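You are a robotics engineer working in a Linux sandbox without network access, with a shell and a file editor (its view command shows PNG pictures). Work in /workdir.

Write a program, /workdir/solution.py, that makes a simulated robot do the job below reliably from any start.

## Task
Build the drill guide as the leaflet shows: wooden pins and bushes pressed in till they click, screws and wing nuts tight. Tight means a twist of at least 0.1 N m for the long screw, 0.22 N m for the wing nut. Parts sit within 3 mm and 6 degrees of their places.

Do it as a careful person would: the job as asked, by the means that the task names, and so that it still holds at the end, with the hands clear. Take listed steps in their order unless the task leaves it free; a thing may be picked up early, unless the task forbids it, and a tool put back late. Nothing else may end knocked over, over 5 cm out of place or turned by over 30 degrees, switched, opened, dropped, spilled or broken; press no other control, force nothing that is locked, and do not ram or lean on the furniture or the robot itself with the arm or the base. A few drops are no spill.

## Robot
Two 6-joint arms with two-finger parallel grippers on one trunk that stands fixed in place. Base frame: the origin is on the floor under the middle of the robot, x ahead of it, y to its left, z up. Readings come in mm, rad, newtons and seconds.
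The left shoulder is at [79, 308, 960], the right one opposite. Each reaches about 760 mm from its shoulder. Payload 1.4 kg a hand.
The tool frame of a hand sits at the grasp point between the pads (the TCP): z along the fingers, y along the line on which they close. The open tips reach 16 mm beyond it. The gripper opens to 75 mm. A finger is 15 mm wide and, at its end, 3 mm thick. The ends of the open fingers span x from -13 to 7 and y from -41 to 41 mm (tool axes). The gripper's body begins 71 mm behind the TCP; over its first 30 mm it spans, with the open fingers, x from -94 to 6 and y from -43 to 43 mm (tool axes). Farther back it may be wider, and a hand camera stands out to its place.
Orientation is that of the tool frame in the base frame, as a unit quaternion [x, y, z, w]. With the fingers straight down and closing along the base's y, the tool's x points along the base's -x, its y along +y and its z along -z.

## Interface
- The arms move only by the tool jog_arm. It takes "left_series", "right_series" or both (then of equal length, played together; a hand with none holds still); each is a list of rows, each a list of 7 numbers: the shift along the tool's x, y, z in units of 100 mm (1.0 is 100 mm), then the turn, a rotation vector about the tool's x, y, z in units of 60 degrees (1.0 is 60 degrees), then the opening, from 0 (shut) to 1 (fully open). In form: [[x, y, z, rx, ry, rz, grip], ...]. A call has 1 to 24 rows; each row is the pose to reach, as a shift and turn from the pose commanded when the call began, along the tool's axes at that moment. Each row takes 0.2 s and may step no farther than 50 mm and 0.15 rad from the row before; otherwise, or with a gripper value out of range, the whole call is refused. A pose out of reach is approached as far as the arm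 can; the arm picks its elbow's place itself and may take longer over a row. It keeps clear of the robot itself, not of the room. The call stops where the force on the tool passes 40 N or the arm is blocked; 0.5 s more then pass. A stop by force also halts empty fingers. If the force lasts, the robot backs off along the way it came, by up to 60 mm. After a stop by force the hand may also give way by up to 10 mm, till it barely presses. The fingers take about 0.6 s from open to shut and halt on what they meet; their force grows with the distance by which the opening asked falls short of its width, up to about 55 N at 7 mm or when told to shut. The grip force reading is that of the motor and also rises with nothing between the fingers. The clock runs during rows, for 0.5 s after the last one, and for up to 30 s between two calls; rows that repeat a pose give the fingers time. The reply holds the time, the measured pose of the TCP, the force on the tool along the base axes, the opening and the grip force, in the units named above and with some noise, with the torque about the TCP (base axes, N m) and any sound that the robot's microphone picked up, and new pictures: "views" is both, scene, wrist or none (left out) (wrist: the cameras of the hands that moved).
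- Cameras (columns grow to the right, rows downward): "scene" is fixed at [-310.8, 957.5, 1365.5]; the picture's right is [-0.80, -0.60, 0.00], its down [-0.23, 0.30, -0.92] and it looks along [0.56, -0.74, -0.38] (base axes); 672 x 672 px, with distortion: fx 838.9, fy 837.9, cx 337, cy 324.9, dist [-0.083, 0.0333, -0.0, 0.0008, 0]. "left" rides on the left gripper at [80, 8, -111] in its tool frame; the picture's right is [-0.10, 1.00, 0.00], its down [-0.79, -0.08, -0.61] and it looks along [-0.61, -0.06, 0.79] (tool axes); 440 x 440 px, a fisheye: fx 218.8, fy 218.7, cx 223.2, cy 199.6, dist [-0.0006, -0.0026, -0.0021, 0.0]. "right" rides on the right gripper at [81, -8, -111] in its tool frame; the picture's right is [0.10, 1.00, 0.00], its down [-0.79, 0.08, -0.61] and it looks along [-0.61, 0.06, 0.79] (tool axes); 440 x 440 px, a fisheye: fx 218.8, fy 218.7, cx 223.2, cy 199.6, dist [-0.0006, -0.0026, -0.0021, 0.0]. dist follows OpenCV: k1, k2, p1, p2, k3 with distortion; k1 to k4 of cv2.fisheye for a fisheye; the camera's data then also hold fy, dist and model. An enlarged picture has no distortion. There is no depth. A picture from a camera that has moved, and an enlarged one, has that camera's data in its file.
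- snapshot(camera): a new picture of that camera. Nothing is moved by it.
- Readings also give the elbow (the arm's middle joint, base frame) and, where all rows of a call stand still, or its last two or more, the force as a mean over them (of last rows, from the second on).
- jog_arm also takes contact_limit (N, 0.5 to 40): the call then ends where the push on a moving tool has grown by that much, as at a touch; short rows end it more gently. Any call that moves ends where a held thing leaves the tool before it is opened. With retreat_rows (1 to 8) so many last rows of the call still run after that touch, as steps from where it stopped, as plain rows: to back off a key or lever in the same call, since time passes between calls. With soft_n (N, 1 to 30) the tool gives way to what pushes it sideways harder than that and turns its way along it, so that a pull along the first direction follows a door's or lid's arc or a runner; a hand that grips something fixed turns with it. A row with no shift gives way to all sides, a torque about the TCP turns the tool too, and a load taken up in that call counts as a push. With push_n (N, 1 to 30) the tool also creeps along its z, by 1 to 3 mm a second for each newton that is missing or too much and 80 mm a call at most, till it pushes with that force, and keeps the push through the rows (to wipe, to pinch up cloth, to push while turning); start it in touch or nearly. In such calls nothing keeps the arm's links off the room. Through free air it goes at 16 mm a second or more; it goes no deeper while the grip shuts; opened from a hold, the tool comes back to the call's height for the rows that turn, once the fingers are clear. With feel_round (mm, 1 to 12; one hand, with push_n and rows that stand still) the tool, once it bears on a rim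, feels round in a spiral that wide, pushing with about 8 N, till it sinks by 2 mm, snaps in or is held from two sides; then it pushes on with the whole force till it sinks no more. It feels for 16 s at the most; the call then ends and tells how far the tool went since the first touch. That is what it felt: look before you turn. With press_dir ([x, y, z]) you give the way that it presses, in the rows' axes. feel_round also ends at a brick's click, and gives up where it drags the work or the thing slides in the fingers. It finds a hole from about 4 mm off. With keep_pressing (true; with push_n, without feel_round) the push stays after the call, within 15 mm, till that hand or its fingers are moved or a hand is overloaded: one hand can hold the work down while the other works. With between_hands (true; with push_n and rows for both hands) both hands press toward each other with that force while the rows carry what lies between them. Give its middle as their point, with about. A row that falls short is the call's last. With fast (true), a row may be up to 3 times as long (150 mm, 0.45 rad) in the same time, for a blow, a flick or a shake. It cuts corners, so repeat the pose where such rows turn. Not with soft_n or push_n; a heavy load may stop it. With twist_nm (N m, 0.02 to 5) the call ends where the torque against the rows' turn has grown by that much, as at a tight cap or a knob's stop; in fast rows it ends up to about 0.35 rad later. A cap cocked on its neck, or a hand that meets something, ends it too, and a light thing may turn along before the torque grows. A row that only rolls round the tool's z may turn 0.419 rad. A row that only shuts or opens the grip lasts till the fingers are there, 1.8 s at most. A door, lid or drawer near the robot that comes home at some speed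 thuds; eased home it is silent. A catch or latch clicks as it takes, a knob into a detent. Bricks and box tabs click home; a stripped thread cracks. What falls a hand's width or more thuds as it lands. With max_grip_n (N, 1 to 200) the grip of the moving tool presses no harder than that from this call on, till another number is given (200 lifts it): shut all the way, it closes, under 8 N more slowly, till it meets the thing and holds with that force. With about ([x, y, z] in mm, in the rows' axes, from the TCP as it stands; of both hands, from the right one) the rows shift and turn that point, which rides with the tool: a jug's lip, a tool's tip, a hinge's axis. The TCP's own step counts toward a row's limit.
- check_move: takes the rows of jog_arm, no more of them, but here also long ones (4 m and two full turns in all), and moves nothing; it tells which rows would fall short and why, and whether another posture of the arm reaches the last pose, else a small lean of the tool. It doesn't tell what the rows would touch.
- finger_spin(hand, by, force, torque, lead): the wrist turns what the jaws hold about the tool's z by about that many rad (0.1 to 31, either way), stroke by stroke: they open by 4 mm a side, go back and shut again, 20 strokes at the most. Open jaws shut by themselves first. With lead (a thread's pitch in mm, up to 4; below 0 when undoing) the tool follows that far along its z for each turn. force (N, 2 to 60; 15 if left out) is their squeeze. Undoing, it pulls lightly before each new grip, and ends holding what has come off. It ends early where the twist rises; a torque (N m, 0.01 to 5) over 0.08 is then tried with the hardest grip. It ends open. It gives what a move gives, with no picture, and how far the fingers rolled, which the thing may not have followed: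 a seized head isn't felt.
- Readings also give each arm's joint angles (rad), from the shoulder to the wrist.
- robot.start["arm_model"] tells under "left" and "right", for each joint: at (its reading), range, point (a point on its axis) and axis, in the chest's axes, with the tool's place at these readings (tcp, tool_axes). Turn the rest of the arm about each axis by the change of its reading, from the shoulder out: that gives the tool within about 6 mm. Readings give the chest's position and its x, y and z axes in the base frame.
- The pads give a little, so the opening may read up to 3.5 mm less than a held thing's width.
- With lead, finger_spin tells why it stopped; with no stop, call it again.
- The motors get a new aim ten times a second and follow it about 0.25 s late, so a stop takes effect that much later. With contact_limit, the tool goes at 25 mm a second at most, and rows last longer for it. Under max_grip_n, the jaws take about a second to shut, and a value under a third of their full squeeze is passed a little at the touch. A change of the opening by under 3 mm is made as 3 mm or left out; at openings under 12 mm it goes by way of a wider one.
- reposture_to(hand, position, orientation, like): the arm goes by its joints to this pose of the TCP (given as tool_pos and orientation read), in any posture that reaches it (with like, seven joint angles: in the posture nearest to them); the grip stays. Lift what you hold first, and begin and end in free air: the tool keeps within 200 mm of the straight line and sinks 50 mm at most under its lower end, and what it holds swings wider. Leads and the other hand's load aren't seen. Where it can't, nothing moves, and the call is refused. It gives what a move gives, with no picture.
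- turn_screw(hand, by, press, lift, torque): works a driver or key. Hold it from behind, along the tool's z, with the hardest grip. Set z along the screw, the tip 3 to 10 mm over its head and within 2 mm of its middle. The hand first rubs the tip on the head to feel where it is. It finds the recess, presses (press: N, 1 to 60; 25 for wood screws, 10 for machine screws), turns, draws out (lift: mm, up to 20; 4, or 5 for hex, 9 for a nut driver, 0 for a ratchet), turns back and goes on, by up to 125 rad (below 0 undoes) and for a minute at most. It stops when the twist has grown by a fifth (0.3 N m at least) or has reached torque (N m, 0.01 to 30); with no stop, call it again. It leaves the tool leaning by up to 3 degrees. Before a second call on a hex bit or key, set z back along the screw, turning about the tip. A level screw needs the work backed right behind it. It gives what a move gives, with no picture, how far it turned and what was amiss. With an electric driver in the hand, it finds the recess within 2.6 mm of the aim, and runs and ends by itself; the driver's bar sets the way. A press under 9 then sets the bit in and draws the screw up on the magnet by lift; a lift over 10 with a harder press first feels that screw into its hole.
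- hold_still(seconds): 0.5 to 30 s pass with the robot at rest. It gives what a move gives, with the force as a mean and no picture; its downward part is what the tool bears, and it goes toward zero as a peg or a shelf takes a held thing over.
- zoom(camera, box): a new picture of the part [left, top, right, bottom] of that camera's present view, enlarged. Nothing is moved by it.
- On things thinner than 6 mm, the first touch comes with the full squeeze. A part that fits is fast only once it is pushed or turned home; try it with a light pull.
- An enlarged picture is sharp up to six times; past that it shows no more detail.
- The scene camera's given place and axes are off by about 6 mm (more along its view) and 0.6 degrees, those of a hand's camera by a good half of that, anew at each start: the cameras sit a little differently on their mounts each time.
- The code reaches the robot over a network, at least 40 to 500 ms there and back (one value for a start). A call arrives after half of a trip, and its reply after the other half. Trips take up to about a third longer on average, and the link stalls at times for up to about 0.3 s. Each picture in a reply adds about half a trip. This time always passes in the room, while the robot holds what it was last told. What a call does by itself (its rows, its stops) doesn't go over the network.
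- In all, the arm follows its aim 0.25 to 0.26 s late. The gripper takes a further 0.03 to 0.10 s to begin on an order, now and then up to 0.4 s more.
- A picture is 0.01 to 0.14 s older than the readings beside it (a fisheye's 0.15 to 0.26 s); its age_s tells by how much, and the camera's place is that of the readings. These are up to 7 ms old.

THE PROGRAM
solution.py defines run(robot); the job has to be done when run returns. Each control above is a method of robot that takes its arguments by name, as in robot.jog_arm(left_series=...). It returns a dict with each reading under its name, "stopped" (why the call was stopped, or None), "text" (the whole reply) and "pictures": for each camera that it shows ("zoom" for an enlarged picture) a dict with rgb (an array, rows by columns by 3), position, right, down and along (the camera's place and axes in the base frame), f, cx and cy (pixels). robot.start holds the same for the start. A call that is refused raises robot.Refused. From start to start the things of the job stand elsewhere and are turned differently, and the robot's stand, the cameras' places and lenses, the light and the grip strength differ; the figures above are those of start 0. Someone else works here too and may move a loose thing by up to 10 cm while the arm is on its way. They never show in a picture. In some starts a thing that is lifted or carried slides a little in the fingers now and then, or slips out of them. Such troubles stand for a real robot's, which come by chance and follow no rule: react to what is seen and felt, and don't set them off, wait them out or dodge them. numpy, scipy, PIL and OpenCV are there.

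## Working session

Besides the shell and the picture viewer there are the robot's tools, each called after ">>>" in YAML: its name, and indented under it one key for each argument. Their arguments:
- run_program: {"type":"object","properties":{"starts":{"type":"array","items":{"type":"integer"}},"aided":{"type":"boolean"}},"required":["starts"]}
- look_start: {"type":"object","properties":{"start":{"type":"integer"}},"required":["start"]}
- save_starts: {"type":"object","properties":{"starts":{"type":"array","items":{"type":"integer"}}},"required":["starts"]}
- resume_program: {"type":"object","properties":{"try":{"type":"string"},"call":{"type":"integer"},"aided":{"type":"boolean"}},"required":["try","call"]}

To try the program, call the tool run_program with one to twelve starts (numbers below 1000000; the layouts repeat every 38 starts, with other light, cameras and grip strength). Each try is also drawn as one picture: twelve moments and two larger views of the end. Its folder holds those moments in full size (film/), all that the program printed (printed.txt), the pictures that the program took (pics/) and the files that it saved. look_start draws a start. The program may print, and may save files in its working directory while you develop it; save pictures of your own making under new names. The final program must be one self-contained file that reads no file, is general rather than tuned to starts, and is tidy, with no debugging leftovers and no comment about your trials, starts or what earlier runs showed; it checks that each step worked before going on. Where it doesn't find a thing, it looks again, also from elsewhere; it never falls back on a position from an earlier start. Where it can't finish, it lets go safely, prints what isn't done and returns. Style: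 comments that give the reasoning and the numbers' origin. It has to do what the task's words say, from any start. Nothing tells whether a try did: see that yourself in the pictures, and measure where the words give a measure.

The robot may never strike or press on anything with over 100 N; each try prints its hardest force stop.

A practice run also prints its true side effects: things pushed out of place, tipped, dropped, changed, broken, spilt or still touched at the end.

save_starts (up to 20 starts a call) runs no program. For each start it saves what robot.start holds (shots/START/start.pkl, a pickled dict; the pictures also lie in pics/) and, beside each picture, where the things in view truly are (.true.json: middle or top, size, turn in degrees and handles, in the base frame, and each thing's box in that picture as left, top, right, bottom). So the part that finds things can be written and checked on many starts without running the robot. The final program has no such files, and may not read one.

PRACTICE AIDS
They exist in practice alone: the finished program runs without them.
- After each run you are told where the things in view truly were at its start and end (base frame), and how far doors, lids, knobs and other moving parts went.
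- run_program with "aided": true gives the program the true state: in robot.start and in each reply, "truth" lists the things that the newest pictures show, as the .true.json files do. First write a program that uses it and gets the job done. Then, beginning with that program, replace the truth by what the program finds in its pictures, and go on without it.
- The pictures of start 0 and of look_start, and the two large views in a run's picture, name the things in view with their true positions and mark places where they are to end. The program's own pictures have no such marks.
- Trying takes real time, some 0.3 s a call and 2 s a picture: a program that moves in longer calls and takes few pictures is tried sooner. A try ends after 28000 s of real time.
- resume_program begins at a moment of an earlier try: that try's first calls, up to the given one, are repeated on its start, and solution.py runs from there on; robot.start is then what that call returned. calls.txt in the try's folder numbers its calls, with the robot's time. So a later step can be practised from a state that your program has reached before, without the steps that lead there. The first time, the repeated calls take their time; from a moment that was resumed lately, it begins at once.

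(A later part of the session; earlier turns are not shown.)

```bash
cd /workdir; wc -l src/*; cat src/10_geometry.py src/20_bench.py
```

```text
   186 src/10_geometry.py
    70 src/20_bench.py
   264 src/30_arm.py
   178 src/40_views.py
   156 src/45_fit.py
   170 src/50_cell.py
   192 src/55_survey.py
   158 src/60_parts.py
   167 src/65_grasps.py
   138 src/70_handling.py
   193 src/75_seating.py
    60 src/78_turning.py
   106 src/80_staging.py
  2038 total
"""Builds the drill guide of the leaflet with two soft arms and their hand cameras."""
import copy
import itertools

import cv2
import numpy as np
from scipy.ndimage import binary_fill_holes, map_coordinates, median_filter
from scipy.optimize import least_squares
from scipy.spatial import ConvexHull
from scipy.spatial.transform import Rotation

# ======================================================================================
# Poses: 4 x 4 matrices in mm
# ======================================================================================

X, Y, Z = np.eye(3)


class Trouble(Exception):
    """A step did not work out; the text says what was seen or felt."""


class Lost(Trouble):
    """A part is not where it was last seen."""


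def note(*what):  # DEV
    pass  # DEV


def unit(v):
    return v / np.maximum(np.linalg.norm(v, axis=-1, keepdims=True), 1e-12)


def turn(vector):
    return cv2.Rodrigues(np.array(vector, float))[0]


def turn_vector(axes):
    return Rotation.from_matrix(axes[:3, :3]).as_rotvec()


def pose(position=(0, 0, 0), axes=np.eye(3)):
    T = np.eye(4)
    T[:3, :3], T[:3, 3] = axes, position
    return T


def flat_pose(x, y, z, yaw=0.0):
    return pose((x, y, z), turn(Z * yaw))


def inverse(T):
    """A true inverse: with the transpose, rounding errors would triple at each update of a pose."""
    return np.linalg.inv(T)


def place(T, points):
    return np.asarray(points, float) @ T[:3, :3].T + T[:3, 3]


def shifted(T, shift):
    return pose(T[:3, 3] + shift, T[:3, :3])


def swung(T, centre, vector):
    """T turned by a rotation vector about a point."""
    R = turn(vector)
    return pose(centre + R @ (T[:3, 3] - centre), R @ T[:3, :3])


def blend(A, B, share):
    rotation = turn(turn_vector(A[:3, :3].T @ B[:3, :3]) * share)
    return pose(A[:3, 3] + share * (B[:3, 3] - A[:3, 3]), A[:3, :3] @ rotation)


def gap(A, B):
    """Distance in mm and angle in rad between two poses."""
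    cosine = (np.trace(A[:3, :3].T @ B[:3, :3]) - 1) / 2
    return np.linalg.norm(A[:3, 3] - B[:3, 3]), np.arccos(np.clip(cosine, -1, 1))


def heading(v):
    return np.arctan2(v[1], v[0])


def hand_axes(yaw, lean):
    """Tool axes with the fingers down, leant away from the camera, then turned (degrees)."""
    return turn(Z * np.radians(yaw)) @ turn(-Y * np.radians(lean)) @ np.diag([-1.0, 1.0, -1.0])


# ======================================================================================
# Solids: unions of convex pieces, with the edges that a camera would see
# ======================================================================================

def circle(radius, z, x=0.0, y=0.0, count=32):
    a = np.arange(count) * 2 * np.pi / count
    return np.c_[x + radius * np.cos(a), y + radius * np.sin(a), np.full(count, float(z))]


def lathe(*profile, x=0.0, y=0.0):
    """Corners of a turned piece, from (diameter, height) pairs."""
    return np.vstack([circle(diameter / 2, z, x, y) for diameter, z in profile])


def block(xs, ys, zs):
    return np.array(list(itertools.product(xs, ys, zs)), float)


def faces_of(corners):
    return np.unique(ConvexHull(corners).equations.round(6), axis=0)


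def skin(corners, spacing):
    """Points spread over the surface of a convex piece."""
    points = []
    for a, b, c in corners[ConvexHull(corners).simplices]:
        count = int(np.ceil(max(np.linalg.norm([b - a, c - a, c - b], axis=1)) / (spacing / 2)))
        points += [a + (b - a) * i / count + (c - a) * j / count
                   for i in range(count + 1) for j in range(count + 1 - i)]
    points = np.vstack([corners, points])
    return np.vstack([corners, points[np.unique((points / spacing).round(), axis=0, return_index=True)[1]]])


def screened(points, eye, pieces, slack=0.15):
    """Which points a convex piece (given by its faces) hides from the eye."""
    hidden = np.zeros(len(points), bool)
    for faces in pieces:
        start = points @ faces[:, :3].T + faces[:, 3] + slack
        rate = (eye - points) @ faces[:, :3].T
        crossing = -start / np.where(abs(rate) < 1e-9, 1e-9, rate)
        enter = np.where(rate < 0, crossing, 0).max(1, initial=0)
        leave = np.where(rate >= 0, crossing, 1).min(1, initial=1)
        hidden |= enter < leave
    return hidden


class Solid:
    """A shape. Holes are drawn on it as rings (x, y, z, diameter, +1 on top or -1 below)."""

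    def __init__(self, pieces, rings=(), spacing=1.2):
        self.parts, self.corners = pieces, np.vstack(pieces)
        self.skin = np.vstack([skin(piece, 4 * spacing) for piece in pieces])
        self.pieces = [faces_of(piece) for piece in pieces]
        self.low, self.high = self.corners.min(0), self.corners.max(0)
        self.middle = (self.low + self.high) / 2
        self.radius = np.linalg.norm(self.corners - self.middle, axis=1).max()
        edges = []
        for piece in pieces:
            hull = ConvexHull(piece)
            for i, k in itertools.product(range(len(hull.simplices)), range(3)):
                j = hull.neighbors[i, k]
                first, second = hull.equations[[i, j], :3]
                if i < j and first @ second < 0.9999:
                    a, b = piece[np.delete(hull.simplices[i], k)]
                    edges.append((a, b, first, second, first @ second < 0.8))
        for x, y, z, diameter, side in rings:
            rim = circle(diameter / 2, z, x, y, 20)
            edges += [(a, b, Z * side, Z * side, True) for a, b in zip(rim, np.roll(rim, 1, 0))]
        rows = []
        for a, b, first, second, sharp in edges:
            count = int(np.ceil(np.linalg.norm(b - a) / spacing))
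            rows += [np.r_[a + (b - a) * (i + 0.5) / count, unit(b - a), first, second, sharp]
                     for i in range(count)]
        self.samples = np.array(rows)

    @staticmethod
    def joined(members):
        """Several (solid, pose) pairs as one shape to look for."""
        whole = copy.copy(SOLIDS["washer"])
        whole.pieces = [faces @ inverse(T) for solid, T in members for faces in solid.pieces]
        whole.samples = np.vstack([np.c_[place(T, solid.samples[:, :3]),
                                         (solid.samples[:, 3:12].reshape(-1, 3, 3) @ T[:3, :3].T).reshape(-1, 9),
                                         solid.samples[:, 12]] for solid, T in members])
        return whole

    def edges(self, eye):
        """Points and directions on the outline and on the sharp edges that face the eye."""
        point, along, first, second = np.split(self.samples[:, :12], 4, axis=1)
        facing = [((eye - point) * normal).sum(1) > 0 for normal in (first, second)]
        seen = (facing[0] ^ facing[1]) | (facing[0] & (self.samples[:, 12] > 0))
        point, along = point[seen], along[seen]
        seen = ~screened(point, eye, self.pieces) if len(self.pieces) > 1 else slice(None)
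        return point[seen], along[seen]


# ======================================================================================
# The bench and its parts, measured from pictures
# ======================================================================================
# All places are in the bench's frame, which is tied to the wooden racks that are fixed on
# the mat: x away from the robot, y to its left, z up from the floor. Where each arm stands
# in this frame is part of its calibration.

MAT = 742.0
TABLE = 730.0
MAT_X, MAT_Y = (320.0, 860.0), (-562.0, 338.0)

# Holes as (x, y, z, diameter), in the frame of what they are drilled in.
RACK_HOLES = np.array([(405, 168 + 40 * i, 756, 13) for i in range(4)]
                      + [(460, 188 + 40 * i, 756, 13) for i in range(3)]
                      + [(525, 162, 758, 6), (525, 204, 758, 6)], float)
BOARD_HOLES = np.array([(40, y, 21, d) for y, d in ((-80, 6), (-48, 10), (48, 10), (80, 6))], float)
PLATE_HOLES = np.array([(-13, 32 * i, 12, 12.2) for i in range(-3, 4)]
                       + [(10, y, 12, d) for y, d in ((-80, 6.8), (-48, 10.6), (48, 10.6), (80, 6.8))]
                       + [(11, 0, 12, 8.6)], float)
FENCE_HOLES = np.array([(0, y, 20, d) for y, d in ((-80, 6.6), (-48, 10.6), (48, 10.6), (80, 6.6))], float)


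def rings(holes):
    return [(*hole, 1) for hole in holes]


# Each part has its origin in the middle of its lowest face, and z pointing up as built in.
WING = ((6, 1), (11, 2.6), (19, 12.3), (19, 18), (12.8, 19), (6.4, 10))  # (radius, height)
BUSH = [lathe((8.2, 0), (9.3, 0.8), (9.3, 2.3)), lathe((12, 2.3), (12, 10)), lathe((18, 10), (18, 21))]
SOLIDS = {
    "board": Solid([block((-65, 65), (-180, 180), (3, 21))]
                   + [lathe((8, 21), (8, 49.2), (6.4, 50), y=y) for y in (-156, 156)], rings(BOARD_HOLES), 2.5),
    "fence": Solid([block((-15, 15), (-180, 180), (0, 20))], rings(FENCE_HOLES), 2.5),
    "plate": Solid([block((-25, 25), (-114, 114), (0, 12))], rings(PLATE_HOLES), 2.5),
    "pin": Solid([lathe((7, 0), (10, 2.5), (10, 41.5), (7, 44))]),
    "screw": Solid([lathe((4.4, 0), (6, 0.8), (6, 38)), lathe((11, 38), (11, 41), (9, 42))]),
    "blue bush": Solid(BUSH, [(0, 0, 21, 5.7, 1), (0, 0, 0, 5.7, -1)]),
    "red bush": Solid(BUSH, [(0, 0, 21, 7.7, 1), (0, 0, 0, 7.7, -1)]),
    "stop block": Solid([block((-24.5, 24.5), (-18, 18), (0, 20))], [(0, 0, 20, 9.8, 1), (0, 0, 0, 9.8, -1)]),
    "washer": Solid([lathe((24, 0), (24, 2))], [(0, 0, 2, 8.4, 1)]),
    "wing nut": Solid([lathe((15, 0), (15, 10))]
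                      + [np.array([(x, side * r, z) for r, z in WING for x in (-2, 2)]) for side in (-1, 1)],
                      [(0, 0, 10, 8, 1), (0, 0, 0, 8, -1)]),
    "index pin": Solid([lathe((6.4, 0), (8, 0.8), (8, 10)), lathe((12, 10), (12, 24)),
                        lathe((20, 24), (20, 37), (12, 41))]),
}

WEIGHTS = {"fence": 1.5, "plate": 3.0}  # N; the other parts are too light to make the arm sag

PIN_PLACES = [(525, 246, MAT), (525, 288, MAT)]
WASHER_PLACES = [(475, -362, 752), (475, -422, 752)]
SUPPORTS = [block((312, 1000), (-570, 1200), (690, TABLE)), block(MAT_X, MAT_Y, (TABLE, MAT))]
RACKS = [block((391, 419), (148, 308), (MAT, 756)), block((446, 474), (168, 288), (MAT, 756)),
         block((511, 539), (100, 308), (MAT, 758))]
FURNITURE = RACKS + [
    *[lathe((14, MAT), (14, z), x=x, y=y) for x, y, z in WASHER_PLACES],  # the washers' pegs
    *[lathe((7, z), (7, z + 8), x=x, y=y) for x, y, z in WASHER_PLACES],
    block((625, 685), (118, 318), (MAT, 802)),  # the tool stand and its two drivers
    lathe((36, 802), (36, 895), x=655, y=178),
    block((628, 682), (232, 284), (802, 935)),
    np.vstack([block((665, 900), (-325, 100), (MAT,)), block((770, 900), (-325, 100), (1030,))]),  # the leaflet
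    block((560, 657), (343, 454), (TABLE, 752)),  # the tray and the other kit behind it
    block((680, 900), (330, 480), (TABLE, 900)),
    block((-200, 1000), (-800, -595), (0, 1500)),  # the wall
]
RACK_SHAPES = Solid(RACKS, spacing=10)
BENCH = Solid(RACKS + [block(MAT_X, MAT_Y, (TABLE, MAT))] + [lathe((24, z), (24, z + 2), x=x, y=y) for x, y, z in WASHER_PLACES],
              rings(RACK_HOLES), 4)
```

```bash
cd /workdir; cat src/30_arm.py
```

```text
# ======================================================================================
# The arms
# ======================================================================================

# Joint ranges and link lengths are those of robot.start["arm_model"], written for the six
# joints that move: base yaw, shoulder, elbow, wrist pitch, wrist yaw, roll.
JOINT_LOW = np.array([-2.5, -1.536, -1.536, -1.536, -1.536, -2.059])
JOINT_HIGH = np.array([2.5, 2.059, 1.483, 1.536, 1.536, 2.059])
JOINT_AXES = np.array([Z, Y, Y, Y, Z, X])
LINKS = np.array([(20, 0, 0), (0, 0, 264), (245, 0, 60), (74, 0, 0), (0, 0, 0), (166.3, 0, -44)], float)
TOOL_AXES = np.array([[0, 0, 1.0], [0, 1, 0], [-1, 0, 0]])
STIFFNESS = np.array([72, 72, 72, 9, 8, 10.0])  # N m per rad, from pressing on the mat
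LINK_MASSES = np.array([0, 1.4, 1.0, 0.45, 0.4, 0.7])  # kg, rough: they only shape the sag


def chain(q):
    """The frame of each link at its joint, and last the tool's pose, from the arm's foot."""
    frames, R, p = [], np.eye(3), np.zeros(3)
    for angle, axis, link in zip(q, JOINT_AXES, LINKS):
        R = R @ turn(axis * angle)
        frames.append(pose(p, R))
        p = p + R @ link
    return frames + [pose(p, R @ TOOL_AXES)]


def joints_for(T):
    """Joint angles for a tool pose (or a stack of them), elbow up. Out of reach, the arm is stretched."""
    wrist = T[..., :3, 3] - 166.3 * T[..., :3, 2] - 44 * T[..., :3, 0]
    yaw = np.arctan2(wrist[..., 1], wrist[..., 0])
    cos, sin = np.cos(yaw)[..., None], np.sin(yaw)[..., None]
    outward, sideways = cos * T[..., 0, :3] + sin * T[..., 1, :3], cos * T[..., 1, :3] - sin * T[..., 0, :3]
    side, roll = np.arcsin(np.clip(sideways[..., 2], -1, 1)), np.arctan2(sideways[..., 0], sideways[..., 1])
    pitch = np.arctan2(-T[..., 2, 2], outward[..., 2])
    out, up = np.hypot(wrist[..., 0], wrist[..., 1]) - 20 - 74 * np.cos(pitch), wrist[..., 2] + 74 * np.sin(pitch)
    upper, fore = 264, np.hypot(245, 60)
    bend = np.arccos(np.clip((out ** 2 + up ** 2 - upper ** 2 - fore ** 2) / (2 * upper * fore), -1, 1))
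    shoulder = np.arctan2(out, up) - np.arctan2(fore * np.sin(bend), upper + fore * np.cos(bend))
    elbow = bend - np.arctan2(245, 60)
    return np.stack([yaw, shoulder, elbow, pitch - shoulder - elbow, side, roll], -1)


def weight_torques(q):
    """What the arm's own weight puts on each joint, N m."""
    frames = chain(q)
    origins = np.array([frame[:3, 3] for frame in frames]) / 1000
    weights = np.outer(LINK_MASSES, -9.81 * Z)
    moments = np.cross((origins[:-1] + origins[1:]) / 2, weights)
    about_joints = np.cumsum(moments[::-1], 0)[::-1] - np.cross(origins[:-1], np.cumsum(weights[::-1], 0)[::-1])
    return np.array([frame[:3, :3] @ axis @ m for frame, axis, m in zip(frames, JOINT_AXES, about_joints)])


def levers(q):
    """How far (m) the fingertips move for one rad of each joint."""
    frames = chain(q)
    tip = place(frames[-1], 12 * Z)
    return np.array([np.cross(frame[:3, :3] @ axis, tip - frame[:3, 3]) for frame, axis in zip(frames, JOINT_AXES)]) / 1000


USUAL_TORQUES = weight_torques([0, 0.7, -0.2, 0.9, 0, 0])  # at work over the mat


def finger_pieces(opening):
    """The two fingers as convex pieces in the tool's frame: a blunt tip, a wedge and a long heel.

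    The tips end at 16 mm, but are felt to touch about 1 mm sooner.
    """
    sections = [(17, -5, 3), (-11, -30, 7.5), (-35, -54, 17), (-48, -96, 22), (-71, -96, 28)]  # z, back edge, thickness
    return [np.vstack([block((back, 6.5), side * (opening / 2 + np.array([0, thick])), (z,))
                       for z, back, thick in piece])
            for side in (-1, 1) for piece in (sections[:2], sections[1:3], sections[2:])]


HAND_PIECES = [block((-96, 8), (-45, 45), (-88, -66)), block((-74, -14), (-30, 30), (-205, -88))]
CAMERA_PIECES = [np.array([(x, y, z) for x, z in ((82, -137), (99, -124), (87, -106), (70, -119)) for y in (-22, 22)], float),
                 block((-14, 72), (-14, 14), (-128, -116))]

# An arm's errors: its foot's place (3), joint zeros (6), sag per N m (6), and the camera's
# seat (3 + 3). The spreads follow the figures given for the robot.
ERROR_SPREAD = np.r_[150, 150, 8, [0.045] * 6, 1e-5, 0.002, 0.004, 0.01, 0.01, 1e-5, [3.5] * 3, [0.007] * 3]


class Arm:
    """One arm. Its methods take and give true poses in the bench's frame."""

    def __init__(self, robot, name, latest):
        self.robot, self.name, self.latest = robot, name, latest
        self.side = 1 if name == "left" else -1
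        self.foot = np.array([60.0, 300.0 * self.side, 960.0])
        self.errors = np.zeros(len(ERROR_SPREAD))
        self.lens = {key: value for key, value in robot.start["pictures"][name].items() if key != "rgb"}
        self.mount = inverse(self.read_pose()) @ shifted(camera_pose(self.lens), -self.foot)
        self.opening, self.aim = 75.0, self.read_pose()
        self.held, self.hold = None, None  # what the fingers hold, and its pose in the tool's frame
        self.free = 0.0  # the upward force that is read with nothing borne
        self.heard = ""  # the sounds that came with this arm's moves

    # ---- between readings and truth

    def read(self, what):
        return self.latest[f"{self.name}_{what}"]

    def read_pose(self):
        axes = Rotation.from_quat(self.read("orientation")).as_matrix()
        return pose(np.array(self.read("tool_pos")) - self.foot, axes)

    def base(self):
        return self.foot + self.errors[:3]

    def flange(self, q, torques, errors):
        return shifted(chain(q + errors[3:9] + errors[9:15] * torques)[-1], self.foot + errors[:3])

    def seat(self, errors):
        return pose(errors[15:18], turn(errors[18:21]))

    def true_pose(self, reading):
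        q = joints_for(reading)
        return self.flange(q, weight_torques(q), self.errors)

    def joints(self, T):
        """The joint readings at which the tool truly is at T."""
        q = joints_for(shifted(T, -self.base())) - self.errors[3:9]
        return q - self.errors[9:15] * weight_torques(q)

    def pose(self):
        return self.true_pose(self.read_pose())

    def eye(self):
        """The camera's true pose in the tool's frame."""
        return self.mount @ self.seat(self.errors)

    def width(self):
        return self.read("gripper_width")

    def slack(self, T):
        """How far (rad) the joints stay from their limits and from a straight elbow at T."""
        q = joints_for(pose(-self.base()) @ T)
        read = q - self.errors[3:9] - self.errors[9:15] * USUAL_TORQUES
        straight = np.minimum(q[..., 2], read[..., 2]) + np.arctan2(245, 60) - 0.25
        return np.minimum(np.minimum(read - JOINT_LOW, JOINT_HIGH - read).min(-1), straight)

    def off_body(self, T):
        """The room (mm) that is left at T before the robot refuses to come nearer to itself.

        check_move shows that it keeps the camera's middle 40 mm, and the fingers, counted
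        as wide open, 20 mm from the shelf on which the arms stand and from their feet.
        """
        points = place(self.aim_for(T), np.vstack([self.mount[:3, 3], *finger_pieces(75)]))
        shelf = np.hypot(np.maximum(points[:, 0] - 90, 0), np.maximum(points[:, 2] + 130, 0))
        room = np.minimum(shelf, np.hypot(points[:, 0], points[:, 1]) - 50)
        return min(room[0] - 40, room[1:].min() - 20)

    # ---- moving

    def call(self, control, **arguments):
        reply = getattr(self.robot, control)(**arguments)
        self.latest.update(reply)
        self.heard += f"{reply.get('heard') or ''} "
        if reply.get("heard"):  # DEV
            note("HEARD", reply["heard"])  # DEV
        return reply

    def jog(self, rows, **options):
        return self.call("jog_arm", **{f"{self.name}_series": rows}, **options)

    def send(self, aims, **options):
        """Runs through aims, given as the poses that would be read. Returns why it stopped early, if it did."""
        path = [self.aim]
        for aim in aims:
            distance, angle = gap(path[-1], aim)
            count = int(np.ceil(max(distance / 48, angle / 0.146, 1)))
            path += [blend(path[-1], aim, i / count) for i in range(1, count)] + [aim]
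        for first in range(1, len(path), 24):
            steps = inverse(self.aim) @ path[first:first + 24]
            reply = self.jog([[*(T[:3, 3] / 100).tolist(), *(turn_vector(T) / np.radians(60)).tolist(),
                               self.opening / 75] for T in steps], **options)
            if reply["stopped"] or "out of reach" in reply["text"]:
                self.anchor()
                return reply["stopped"] or "a pose was out of reach"
            self.aim = path[first + len(steps) - 1]
        return None

    def anchor(self):
        """Makes the present pose the commanded one, where that is no longer known."""
        self.call("reposture_to", hand=self.name, position=self.read("tool_pos"),
                  orientation=self.read("orientation"), like=self.read("joint angles"))
        self.aim = self.read_pose()

    def aim_for(self, T, push=0.0):
        """What to aim at for the tool to be at T and to push down there (N)."""
        q = self.joints(T)
        return chain(q - levers(q) @ Z * push / STIFFNESS)[-1]

    def line(self, goal, step=20.0, swing=0.12):
        start = self.pose()
        distance, angle = gap(start, goal)
        count = int(np.ceil(max(distance / step, angle / swing, 1)))
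        return [blend(start, goal, (i + 1) / count) for i in range(count)]

    def follow(self, poses, wait=2, **options):
        """Runs through poses, bearing what is held. The rows of waiting let the arm come to rest."""
        weight = WEIGHTS.get(self.held.kind, 0) if self.held else 0
        aims = [self.aim_for(T, -weight) for T in poses]
        return self.send(aims + aims[-1:] * wait, **options)

    def aim_moved(self, shift, push=0.0):
        """The aim moved on by a shift (mm) and by more downward push (N).

        Sideways shifts go mostly to the soft wrist joints: the friction of shoulder and elbow
        would swallow them, and in touch they then change the downward push least.
        """
        arms = levers(joints_for(self.read_pose()))
        yields = arms / STIFFNESS[:, None]
        force = np.linalg.solve(arms.T @ yields, np.multiply(shift, (1, 1, 0)) / 1000) - push * Z
        return chain(joints_for(shifted(self.aim, Z * shift[2])) + yields @ force)[-1]

    def nudge(self, shift=(0, 0, 0), push=0.0, rows=1, wait=2):
        goal = self.aim_moved(shift, push)
        return self.send([blend(self.aim, goal, min((i + 1) / rows, 1)) for i in range(rows + wait)])

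    def wiggle(self, *radii):
        """Circles the aim round its place. In touch that is a sideways force of 1 N for 4 mm."""
        return self.send([self.aim_moved(point) for radius in radii for point in circle(radius, 0, count=6)] + [self.aim] * 2)

    def trim(self, goal, across=0.6, up=1.5, tries=5):
        """Takes out the few mm by which friction and sag leave the tool off a pose."""
        for _ in range(tries):
            miss = goal[:3, 3] - self.pose()[:3, 3]
            off = np.array([np.hypot(*miss[:2]) > across] * 2 + [abs(miss[2]) > up])
            if not off.any() or self.nudge(np.clip(miss * off * 0.9, -6, 6)):
                break

    def relax(self):
        """Takes the push off, so that the arm does not spring when it lets go, but stays in touch."""
        for _ in range(3):
            load = self.bearing() - self.free
            if load < 2 or self.nudge(push=1 - load, rows=int(load / 3) + 2):
                break

    def bearing(self):
        """The upward force on the tool. It is good to about 1 N; the sideways ones are not."""
        return self.read("contact_force")[2]

    def grip(self, opening, **options):
        """Moves the fingers alone and returns the opening that they reach."""
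        self.opening = float(np.clip(opening, 0, 75))
        self.jog([[0.0] * 6 + [self.opening / 75]] * 3, **options)
        return self.width()

    # ---- looking

    def snapshot(self):
        return View(self, self.robot.snapshot(camera=self.name)["pictures"][self.name])

    def close_up(self, points, margin=6.0):
        """An enlarged picture that holds the given points, with a margin in mm."""
        local = place(inverse(self.pose() @ self.eye()), np.atleast_2d(points))
        pixels = project(self.lens, local)
        half = np.ptp(pixels, axis=0).max() / 2 + margin * self.lens["f"] / np.linalg.norm(local, axis=1).min()
        half = np.clip(half, 37, 150)  # a box of 74 px is the sixfold enlargement
        centre = np.clip((pixels.min(0) + pixels.max(0)) / 2, half, 439 - half)
        box = np.r_[centre - half, centre + half].tolist()
        return View(self, self.robot.zoom(camera=self.name, box=box)["pictures"]["zoom"])
```

```bash
cd /workdir; cat src/40_views.py src/45_fit.py
```

```text
# ======================================================================================
# Pictures
# ======================================================================================

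def camera_pose(picture):
    axes = np.c_[picture["right"], picture["down"], picture["along"]]
    return pose(picture["position"], Rotation.from_matrix(axes).as_matrix())


def bent(lens, angle):
    return angle * (1 + sum(k * angle ** (2 * i + 2) for i, k in enumerate(lens["dist"])))


def centre_of(lens):
    """cx and cy count from the picture's corner, arrays from the middle of the first pixel."""
    return np.array([lens["cx"], lens["cy"]]) - 0.5


def project(lens, points):
    """Pixels of points given in the camera's frame."""
    if lens.get("model") == "fisheye":
        off_axis = np.maximum(np.hypot(points[:, 0], points[:, 1]), 1e-9)
        scale = bent(lens, np.arctan2(off_axis, points[:, 2])) / off_axis
    else:
        scale = 1 / np.maximum(points[:, 2], 1e-3)
    return points[:, :2] * scale[:, None] * (lens["f"], lens.get("fy", lens["f"])) + centre_of(lens)


class View:
    """A picture of a hand camera, with the camera's true pose."""

    def __init__(self, arm, picture):
        self.arm, self.lens, self.rgb = arm, picture, picture["rgb"]
        self.q = joints_for(shifted(camera_pose(picture), -arm.foot) @ inverse(arm.mount))
        self.torques = weight_torques(self.q)
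        self.opening, self.field = arm.width(), None
        self.hand = [faces_of(piece) for piece in finger_pieces(self.opening) + HAND_PIECES]
        self.update()

    def update(self):
        """Takes up the arm's present calibration."""
        self.tool = self.arm.flange(self.q, self.torques, self.arm.errors)
        self.pose = self.tool @ self.arm.eye()
        self.eye = self.pose[:3, 3]

    def pixels(self, points):
        return project(self.lens, place(inverse(self.pose), points))

    def rays(self, pixels):
        lens = self.lens
        flat = (pixels - centre_of(lens)) / (lens["f"], lens.get("fy", lens["f"]))
        radius = angle = np.linalg.norm(flat, axis=1)
        if lens.get("model") == "fisheye":
            for _ in range(3):
                angle = angle + radius - bent(lens, angle)
        else:
            angle = np.arctan(radius)
        return np.c_[unit(flat) * np.sin(angle)[:, None], np.cos(angle)] @ self.pose[:3, :3].T

    def on_plane(self, pixels, z):
        rays = self.rays(pixels)
        return self.eye + rays * ((z - self.eye[2]) / np.minimum(rays[:, 2], -1e-3))[:, None]

    def scale(self, point):
        """Pixels per mm at a point."""
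        return self.lens["f"] / np.linalg.norm(point - self.eye, axis=-1)

    def shows(self, points, margin=1.0, border=4):
        """Which points lie in the picture and are not behind the hand itself (mm of margin)."""
        pixels = self.pixels(points)
        seen = ((pixels > border) & (pixels < np.array(self.rgb.shape[1::-1]) - 1 - border)).all(1)
        seen &= unit(points - self.eye) @ self.pose[:3, 2] > 0.5  # the fisheye's rim is black
        if margin is not None:
            back = inverse(self.tool)
            seen[seen] = ~screened(place(back, points[seen]), place(back, self.eye), self.hand, -margin)
        return seen


def dark_spots(view):
    """Pixels of round dark spots: peaks of the smaller curvature of the brightness."""
    brightness = np.log(view.rgb.max(2).astype(np.float32) + 15)
    best = 0
    for size in (1.2, 1.8, 2.6, 3.8, 5.5):
        smooth = cv2.GaussianBlur(brightness, (0, 0), size)
        xx, yy, xy = (cv2.Sobel(smooth, -1, dx, dy) / 4 for dx, dy in ((2, 0), (0, 2), (1, 1)))
        best = np.maximum(best, size ** 2 * ((xx + yy) / 2 - np.hypot((xx - yy) / 2, xy)))
    rows, columns = np.nonzero((best == cv2.dilate(best, np.ones((5, 5)))) & (best > 0.06))
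    return np.c_[columns, rows].astype(float)


def find_pattern(view, spots, holes, z, least, yaw_limit=np.pi, stretch=0.15):
    """Looks for a pattern of holes on a level top at height z, before the camera is trusted.

    Pairs of spots are tried as pairs of holes; the best trials are then fitted with a
    homography's affine part, which takes up a few degrees of camera error. Returns the
    pattern's pose, the holes that were matched and their pixels, or None.
    """
    points = view.on_plane(spots, z)
    keep = (np.linalg.norm(points - view.eye, axis=1) < 2.0 * (view.eye[2] - z)) & view.shows(points, 4)
    spots, found = spots[keep], points[keep, :2] @ (1, 1j)
    model = holes[:, :2] @ (1, 1j)
    trials = []
    for i, j in itertools.combinations(range(len(model)), 2):
        if 60 < abs(model[j] - model[i]) < 170:
            ratio = (found[None] - found[:, None]) / (model[j] - model[i])
            a, b = np.nonzero((abs(abs(ratio) - 1) < stretch) & (abs(np.angle(ratio)) <= yaw_limit))
            trials += list(found[a, None] + ratio[a, b, None] * (model - model[i]))
    if not trials:
        return None
    trials = np.array(trials)
    misses = np.array([abs(column[:, None] - found).min(1) for column in trials.T])
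    best = None
    terms = np.c_[np.ones(len(model)), model, 0.02 * model.conj()]
    for guess in trials[np.argsort(-np.exp(-(misses / 4) ** 2).sum(0))[:12]]:
        for limit in (6, 4, 3):
            distance = abs(guess[:, None] - found)
            nearest, matched = distance.argmin(1), distance.min(1) < limit
            if matched.sum() < least:
                break
            answer = np.linalg.lstsq(np.vstack([terms[matched], [0, 0, 0.1]]),
                                     np.r_[found[nearest[matched]], 0], rcond=None)[0]
            guess = terms @ answer
        else:
            score = np.exp(-(distance.min(1) / 3) ** 2).sum()
            if best is None or score > best[0]:
                T = flat_pose(answer[0].real, answer[0].imag, z - holes[0, 2], np.angle(answer[1]))
                best = score, T, holes[matched, :3], spots[nearest[matched]]
    return best and best[1:]


PLAN_X, PLAN_Y = np.arange(300, 680.0), np.arange(-575, 460.0)  # a plan has one cell per mm


def plan_view(view, z):
    """The picture redrawn from above on the level z, and how finely (px per mm) it shows each cell.

    Colours are logarithms relative to the mat's, which takes out exposure and colour cast.
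    """
    coarse = block(PLAN_X[2::5], PLAN_Y[2::5], (z,))
    shape = len(PLAN_X) // 5, len(PLAN_Y) // 5

    def fine(values):
        return cv2.resize(values.reshape(*shape, -1).astype(np.float32), (len(PLAN_Y), len(PLAN_X)))

    colour = np.log(cv2.remap(view.rgb, fine(view.pixels(coarse)), None, cv2.INTER_CUBIC) + np.float32(8))
    detail = fine(view.scale(coarse) * unit(view.eye - coarse)[:, 2]) * (fine(view.shows(coarse, 3)) > 0.99)
    mat = (detail > 0.3) & (PLAN_X[:, None] > MAT_X[0]) & (PLAN_Y > MAT_Y[0]) & (PLAN_Y < MAT_Y[1])
    samples = colour[mat][::7]
    if len(samples) < 500:
        return colour, 0 * detail
    # Wood and paint are all redder than the mat, which is the greenest thing in view.
    green = samples @ (-0.75, 1, -0.25)
    return colour - np.median(samples[green > np.percentile(green, 65)], 0).astype(np.float32), detail


def distance_plan(pieces):
    """For each cell of a plan, how far (mm) it is from lying under one of the convex pieces."""
    mask = np.zeros((len(PLAN_X), len(PLAN_Y)), np.uint8)
    for corners in pieces:
        cells = np.rint(corners[:, 1::-1] - (PLAN_Y[0], PLAN_X[0])).astype(np.int32)
        cv2.fillConvexPoly(mask, cv2.convexHull(cells), 1)
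    return cv2.distanceTransform(1 - mask, cv2.DIST_L2, 5)


def mosaic(views, z, known=()):
    """One plan from many pictures, each cell from those that show it best.

    The known pieces are left out. Returns the plan and which of its cells are seen at all.
    """
    total, weights = 0, 1e-9
    for view in views:
        colour, detail = plan_view(view, z)
        stretch = [(view.eye[2] - z) / np.clip(view.eye[2] - corners[:, 2:], 30, view.eye[2] - z) for corners in known]
        detail = detail * (distance_plan([view.eye + (corners - view.eye) * s for corners, s in zip(known, stretch)]) > 3)
        total, weights = total + colour * detail[..., None] ** 6, weights + detail ** 6
    return total / weights[..., None], weights > 0.3 ** 6


# ======================================================================================
# Fitting shapes to the edges in pictures
# ======================================================================================

def edge_field(view):
    """Per pixel, the 2 x 2 tensor of the squared colour gradient, in units of the grain.

    Dividing by the local brightness makes an edge as strong in the hand's shadow as in the
    light. Hue counts more than brightness, as a shadow on the grey mat has no edge in it.
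    """
    if view.field is None:
        red, green, blue = view.rgb.astype(np.float32).transpose(2, 0, 1)
        grey, size = (red + green + blue) / 3, 0.7 if view.lens.get("model") == "fisheye" else 1.2
        planes = [cv2.GaussianBlur(grey, (0, 0), size)]
        planes += [1.5 * cv2.GaussianBlur(channel - green, (0, 0), 1.3 * size) for channel in (red, blue)]
        gx, gy = (np.array([cv2.Sobel(plane, -1, *order) for plane in planes]) for order in ((1, 0), (0, 1)))
        field = np.array([(gx * gx).sum(0), (gx * gy).sum(0), (gy * gy).sum(0)])
        field /= (cv2.GaussianBlur(grey, (0, 0), 8 * size) + 25) ** 2
        view.field = field / max(np.median((field[0] + field[2])[40:180, 60:380]), 1e-4)
    return view.field


def edge_strength(view, pixels, normals):
    """How much more the colour changes across a line than along it."""
    xx, xy, yy = (map_coordinates(plane, np.moveaxis(pixels, -1, 0)[::-1], order=1) for plane in edge_field(view))
    nx, ny = normals[..., 0], normals[..., 1]
    across = np.maximum(xx * nx * nx + 2 * xy * nx * ny + yy * ny * ny, 0)
    return np.maximum(np.sqrt(across) - 0.7 * np.sqrt(np.maximum(xx + yy - across, 0)), 0)


def credit(strength):
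    """0 for grain, towards 1 for a clear edge, so that one bright edge cannot outvote the rest."""
    return strength ** 2 / (strength ** 2 + 2.5 ** 2)


def visible_edges(solid, T, view, cover=(), most=260):
    """Edge points in the solid's frame, and their normals in the picture.

    cover: (solid, pose) pairs that may stand in front. None: not even the hand does.
    """
    points, along = solid.edges(place(inverse(T), view.eye))
    keep = view.shows(place(T, points), None if cover is None else 0.6)
    for other, there in cover or ():
        back = inverse(there)
        keep &= ~screened(place(back @ T, points), place(back, view.eye), other.pieces, 0.05)
    keep = np.nonzero(keep)[0]
    keep = keep[::len(keep) // most + 1]
    tangent = unit(view.pixels(place(T, points[keep] + 0.1 * along[keep])) - view.pixels(place(T, points[keep])))
    return points[keep], tangent[:, ::-1] * (1, -1)


def freedom(shifts=(), turns=()):
    """Ways in which a pose is uncertain: shifts (mm) and turns (rad), each as long as its spread."""
    return np.array([np.r_[v, 0, 0, 0] for v in shifts] + [np.r_[0, 0, 0, v] for v in turns])


def nearest_edges(view, pixels, normals, span):
    """For each pixel, the way along its normal to the best edge within about `span`, and its worth."""
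    steps = np.linspace(-1.5, 1.5, 25) * span
    profile = edge_strength(view, pixels[:, None] + steps[:, None] * normals[:, None], normals[:, None])
    before, here, after = profile[:, :-2], profile[:, 1:-1], profile[:, 2:]
    worth = credit(here) * (here >= np.maximum(before, after)) * np.exp(-0.5 * (steps[1:-1] / span) ** 2)
    pick = np.arange(len(pixels)), worth.argmax(1)
    nudge = 0.5 * (after - before)[pick] / np.maximum((2 * here - before - after)[pick], 1e-6)
    return steps[1:-1][pick[1]] + np.clip(nudge, -1, 1) * (steps[1] - steps[0]), worth[pick]


def fit(solid, T, views, free, reach=2.0, cover=(), pivot=None):
    """Moves a solid, within `free`, till its edges lie on those of the pictures.

    reach is how far off (mm) the edges may be at first. Returns the pose and the share of
    its visible edges that the pictures bear out.
    """
    centre = place(T, solid.middle) if pivot is None else pivot
    amounts, support = np.zeros(len(free)), 0.0

    def moved(u):
        twist = u @ free
        return shifted(swung(T, centre, twist[3:]), twist[:3])

    for width in np.geomspace(reach, min(reach, 0.35), 7):
        now = moved(amounts)
        nudged = [moved(amounts + 0.01 * step) for step in np.eye(len(free))]
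        slopes, offsets, weights, worths = [], [], [], []
        for view in views:
            points, normals = visible_edges(solid, now, view, cover)
            if len(points) >= 8:
                pixels, span = view.pixels(place(now, points)), max(width * view.scale(centre), 1.2)
                offset, worth = nearest_edges(view, pixels, normals, span)
                slope = [((view.pixels(place(other, points)) - pixels) * normals).sum(1) / 0.01 for other in nudged]
                slopes.append(np.array(slope).T / span)
                offsets.append(offset / span)
                # Neighbouring samples share their errors: a picture counts as 60 of them.
                weights.append(9 * worth * min(1, 60 / len(points)))
                worths.append(worth)
        if not slopes:
            return T, 0.0
        slope, offset, weight = np.vstack(slopes), np.concatenate(offsets), np.concatenate(weights)
        change = np.zeros(len(free))
        for _ in range(4):
            trust = weight / (1 + 6 * (offset - slope @ change) ** 2)
            change = np.linalg.solve(slope.T * trust @ slope + np.eye(len(free)), slope.T * trust @ offset - amounts)
        amounts, support = amounts + change, np.concatenate(worths).mean()
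    return moved(amounts), support


def edge_maps(view, blur):
    """Edge credit for eight directions of the normal, widened by `blur` pixels."""
    xx, xy, yy = edge_field(view)
    maps = []
    for angle in np.arange(8) * np.pi / 8:
        nx, ny = np.float32(np.cos(angle)), np.float32(np.sin(angle))
        across = np.maximum(xx * nx * nx + 2 * xy * nx * ny + yy * ny * ny, 0)
        strength = np.maximum(np.sqrt(across) - np.sqrt(np.maximum(xx + yy - across, 0)), 0)
        maps.append(cv2.GaussianBlur(credit(strength), (0, 0), blur))
    return np.array(maps)


def search(solid, guesses, views, shifts, cover=(), keep=3, most=90):
    """Scores each guessed pose at each shift by the edges under it. Returns the best, one per guess."""
    step = np.sort(np.linalg.norm(shifts - shifts[0], axis=1))[1]
    maps = [edge_maps(view, max(0.6, 0.45 * step * view.scale(place(guesses[0], solid.middle)))) for view in views]
    results = []
    for T in guesses:
        scores = np.zeros(len(shifts))
        for view, field in zip(views, maps):
            points, normals = visible_edges(solid, T, view, cover, most)
            if len(points) >= 8:
                there = place(T, points)
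                pixels = view.pixels(there)
                slopes = np.array([view.pixels(there + axis) - pixels for axis in np.eye(3)])
                pixels = np.rint(pixels + np.tensordot(shifts, slopes, 1)).astype(int)
                pixels = np.clip(pixels, 0, np.array(field.shape[:0:-1]) - 1)
                bins = np.rint(np.arctan2(normals[:, 1], normals[:, 0]) * 8 / np.pi).astype(int) % 8
                scores += field[bins, pixels[..., 1], pixels[..., 0]].sum(1) / max(len(points), 30)
        results.append((scores.max() / len(views), shifted(T, shifts[scores.argmax()])))
    return [T for _, T in sorted(results, key=lambda result: -result[0])[:keep]]


def grid(reach, step, first=X, second=Y):
    steps = np.arange(-np.ceil(reach / step), np.ceil(reach / step) + 1) * step
    return np.array([a * first + b * second for a in steps for b in steps if np.hypot(a, b) <= reach + step])


def view_grid(view, point, reach, step, rise):
    """Shifts that move a point evenly over the picture, each the likeliest one that does so.

    rise: how uncertain the point's height is, for 1 mm that its place is.
    """
    ray = unit(point - view.eye)
    across = unit(np.cross(ray, view.pose[:3, 1]) * (1, 1, 0))
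    upward = unit(np.cross(across, ray))
    likeliest = upward * (1, 1, rise ** 2)
    return grid(reach, step, across, likeliest / (likeliest @ upward))
```

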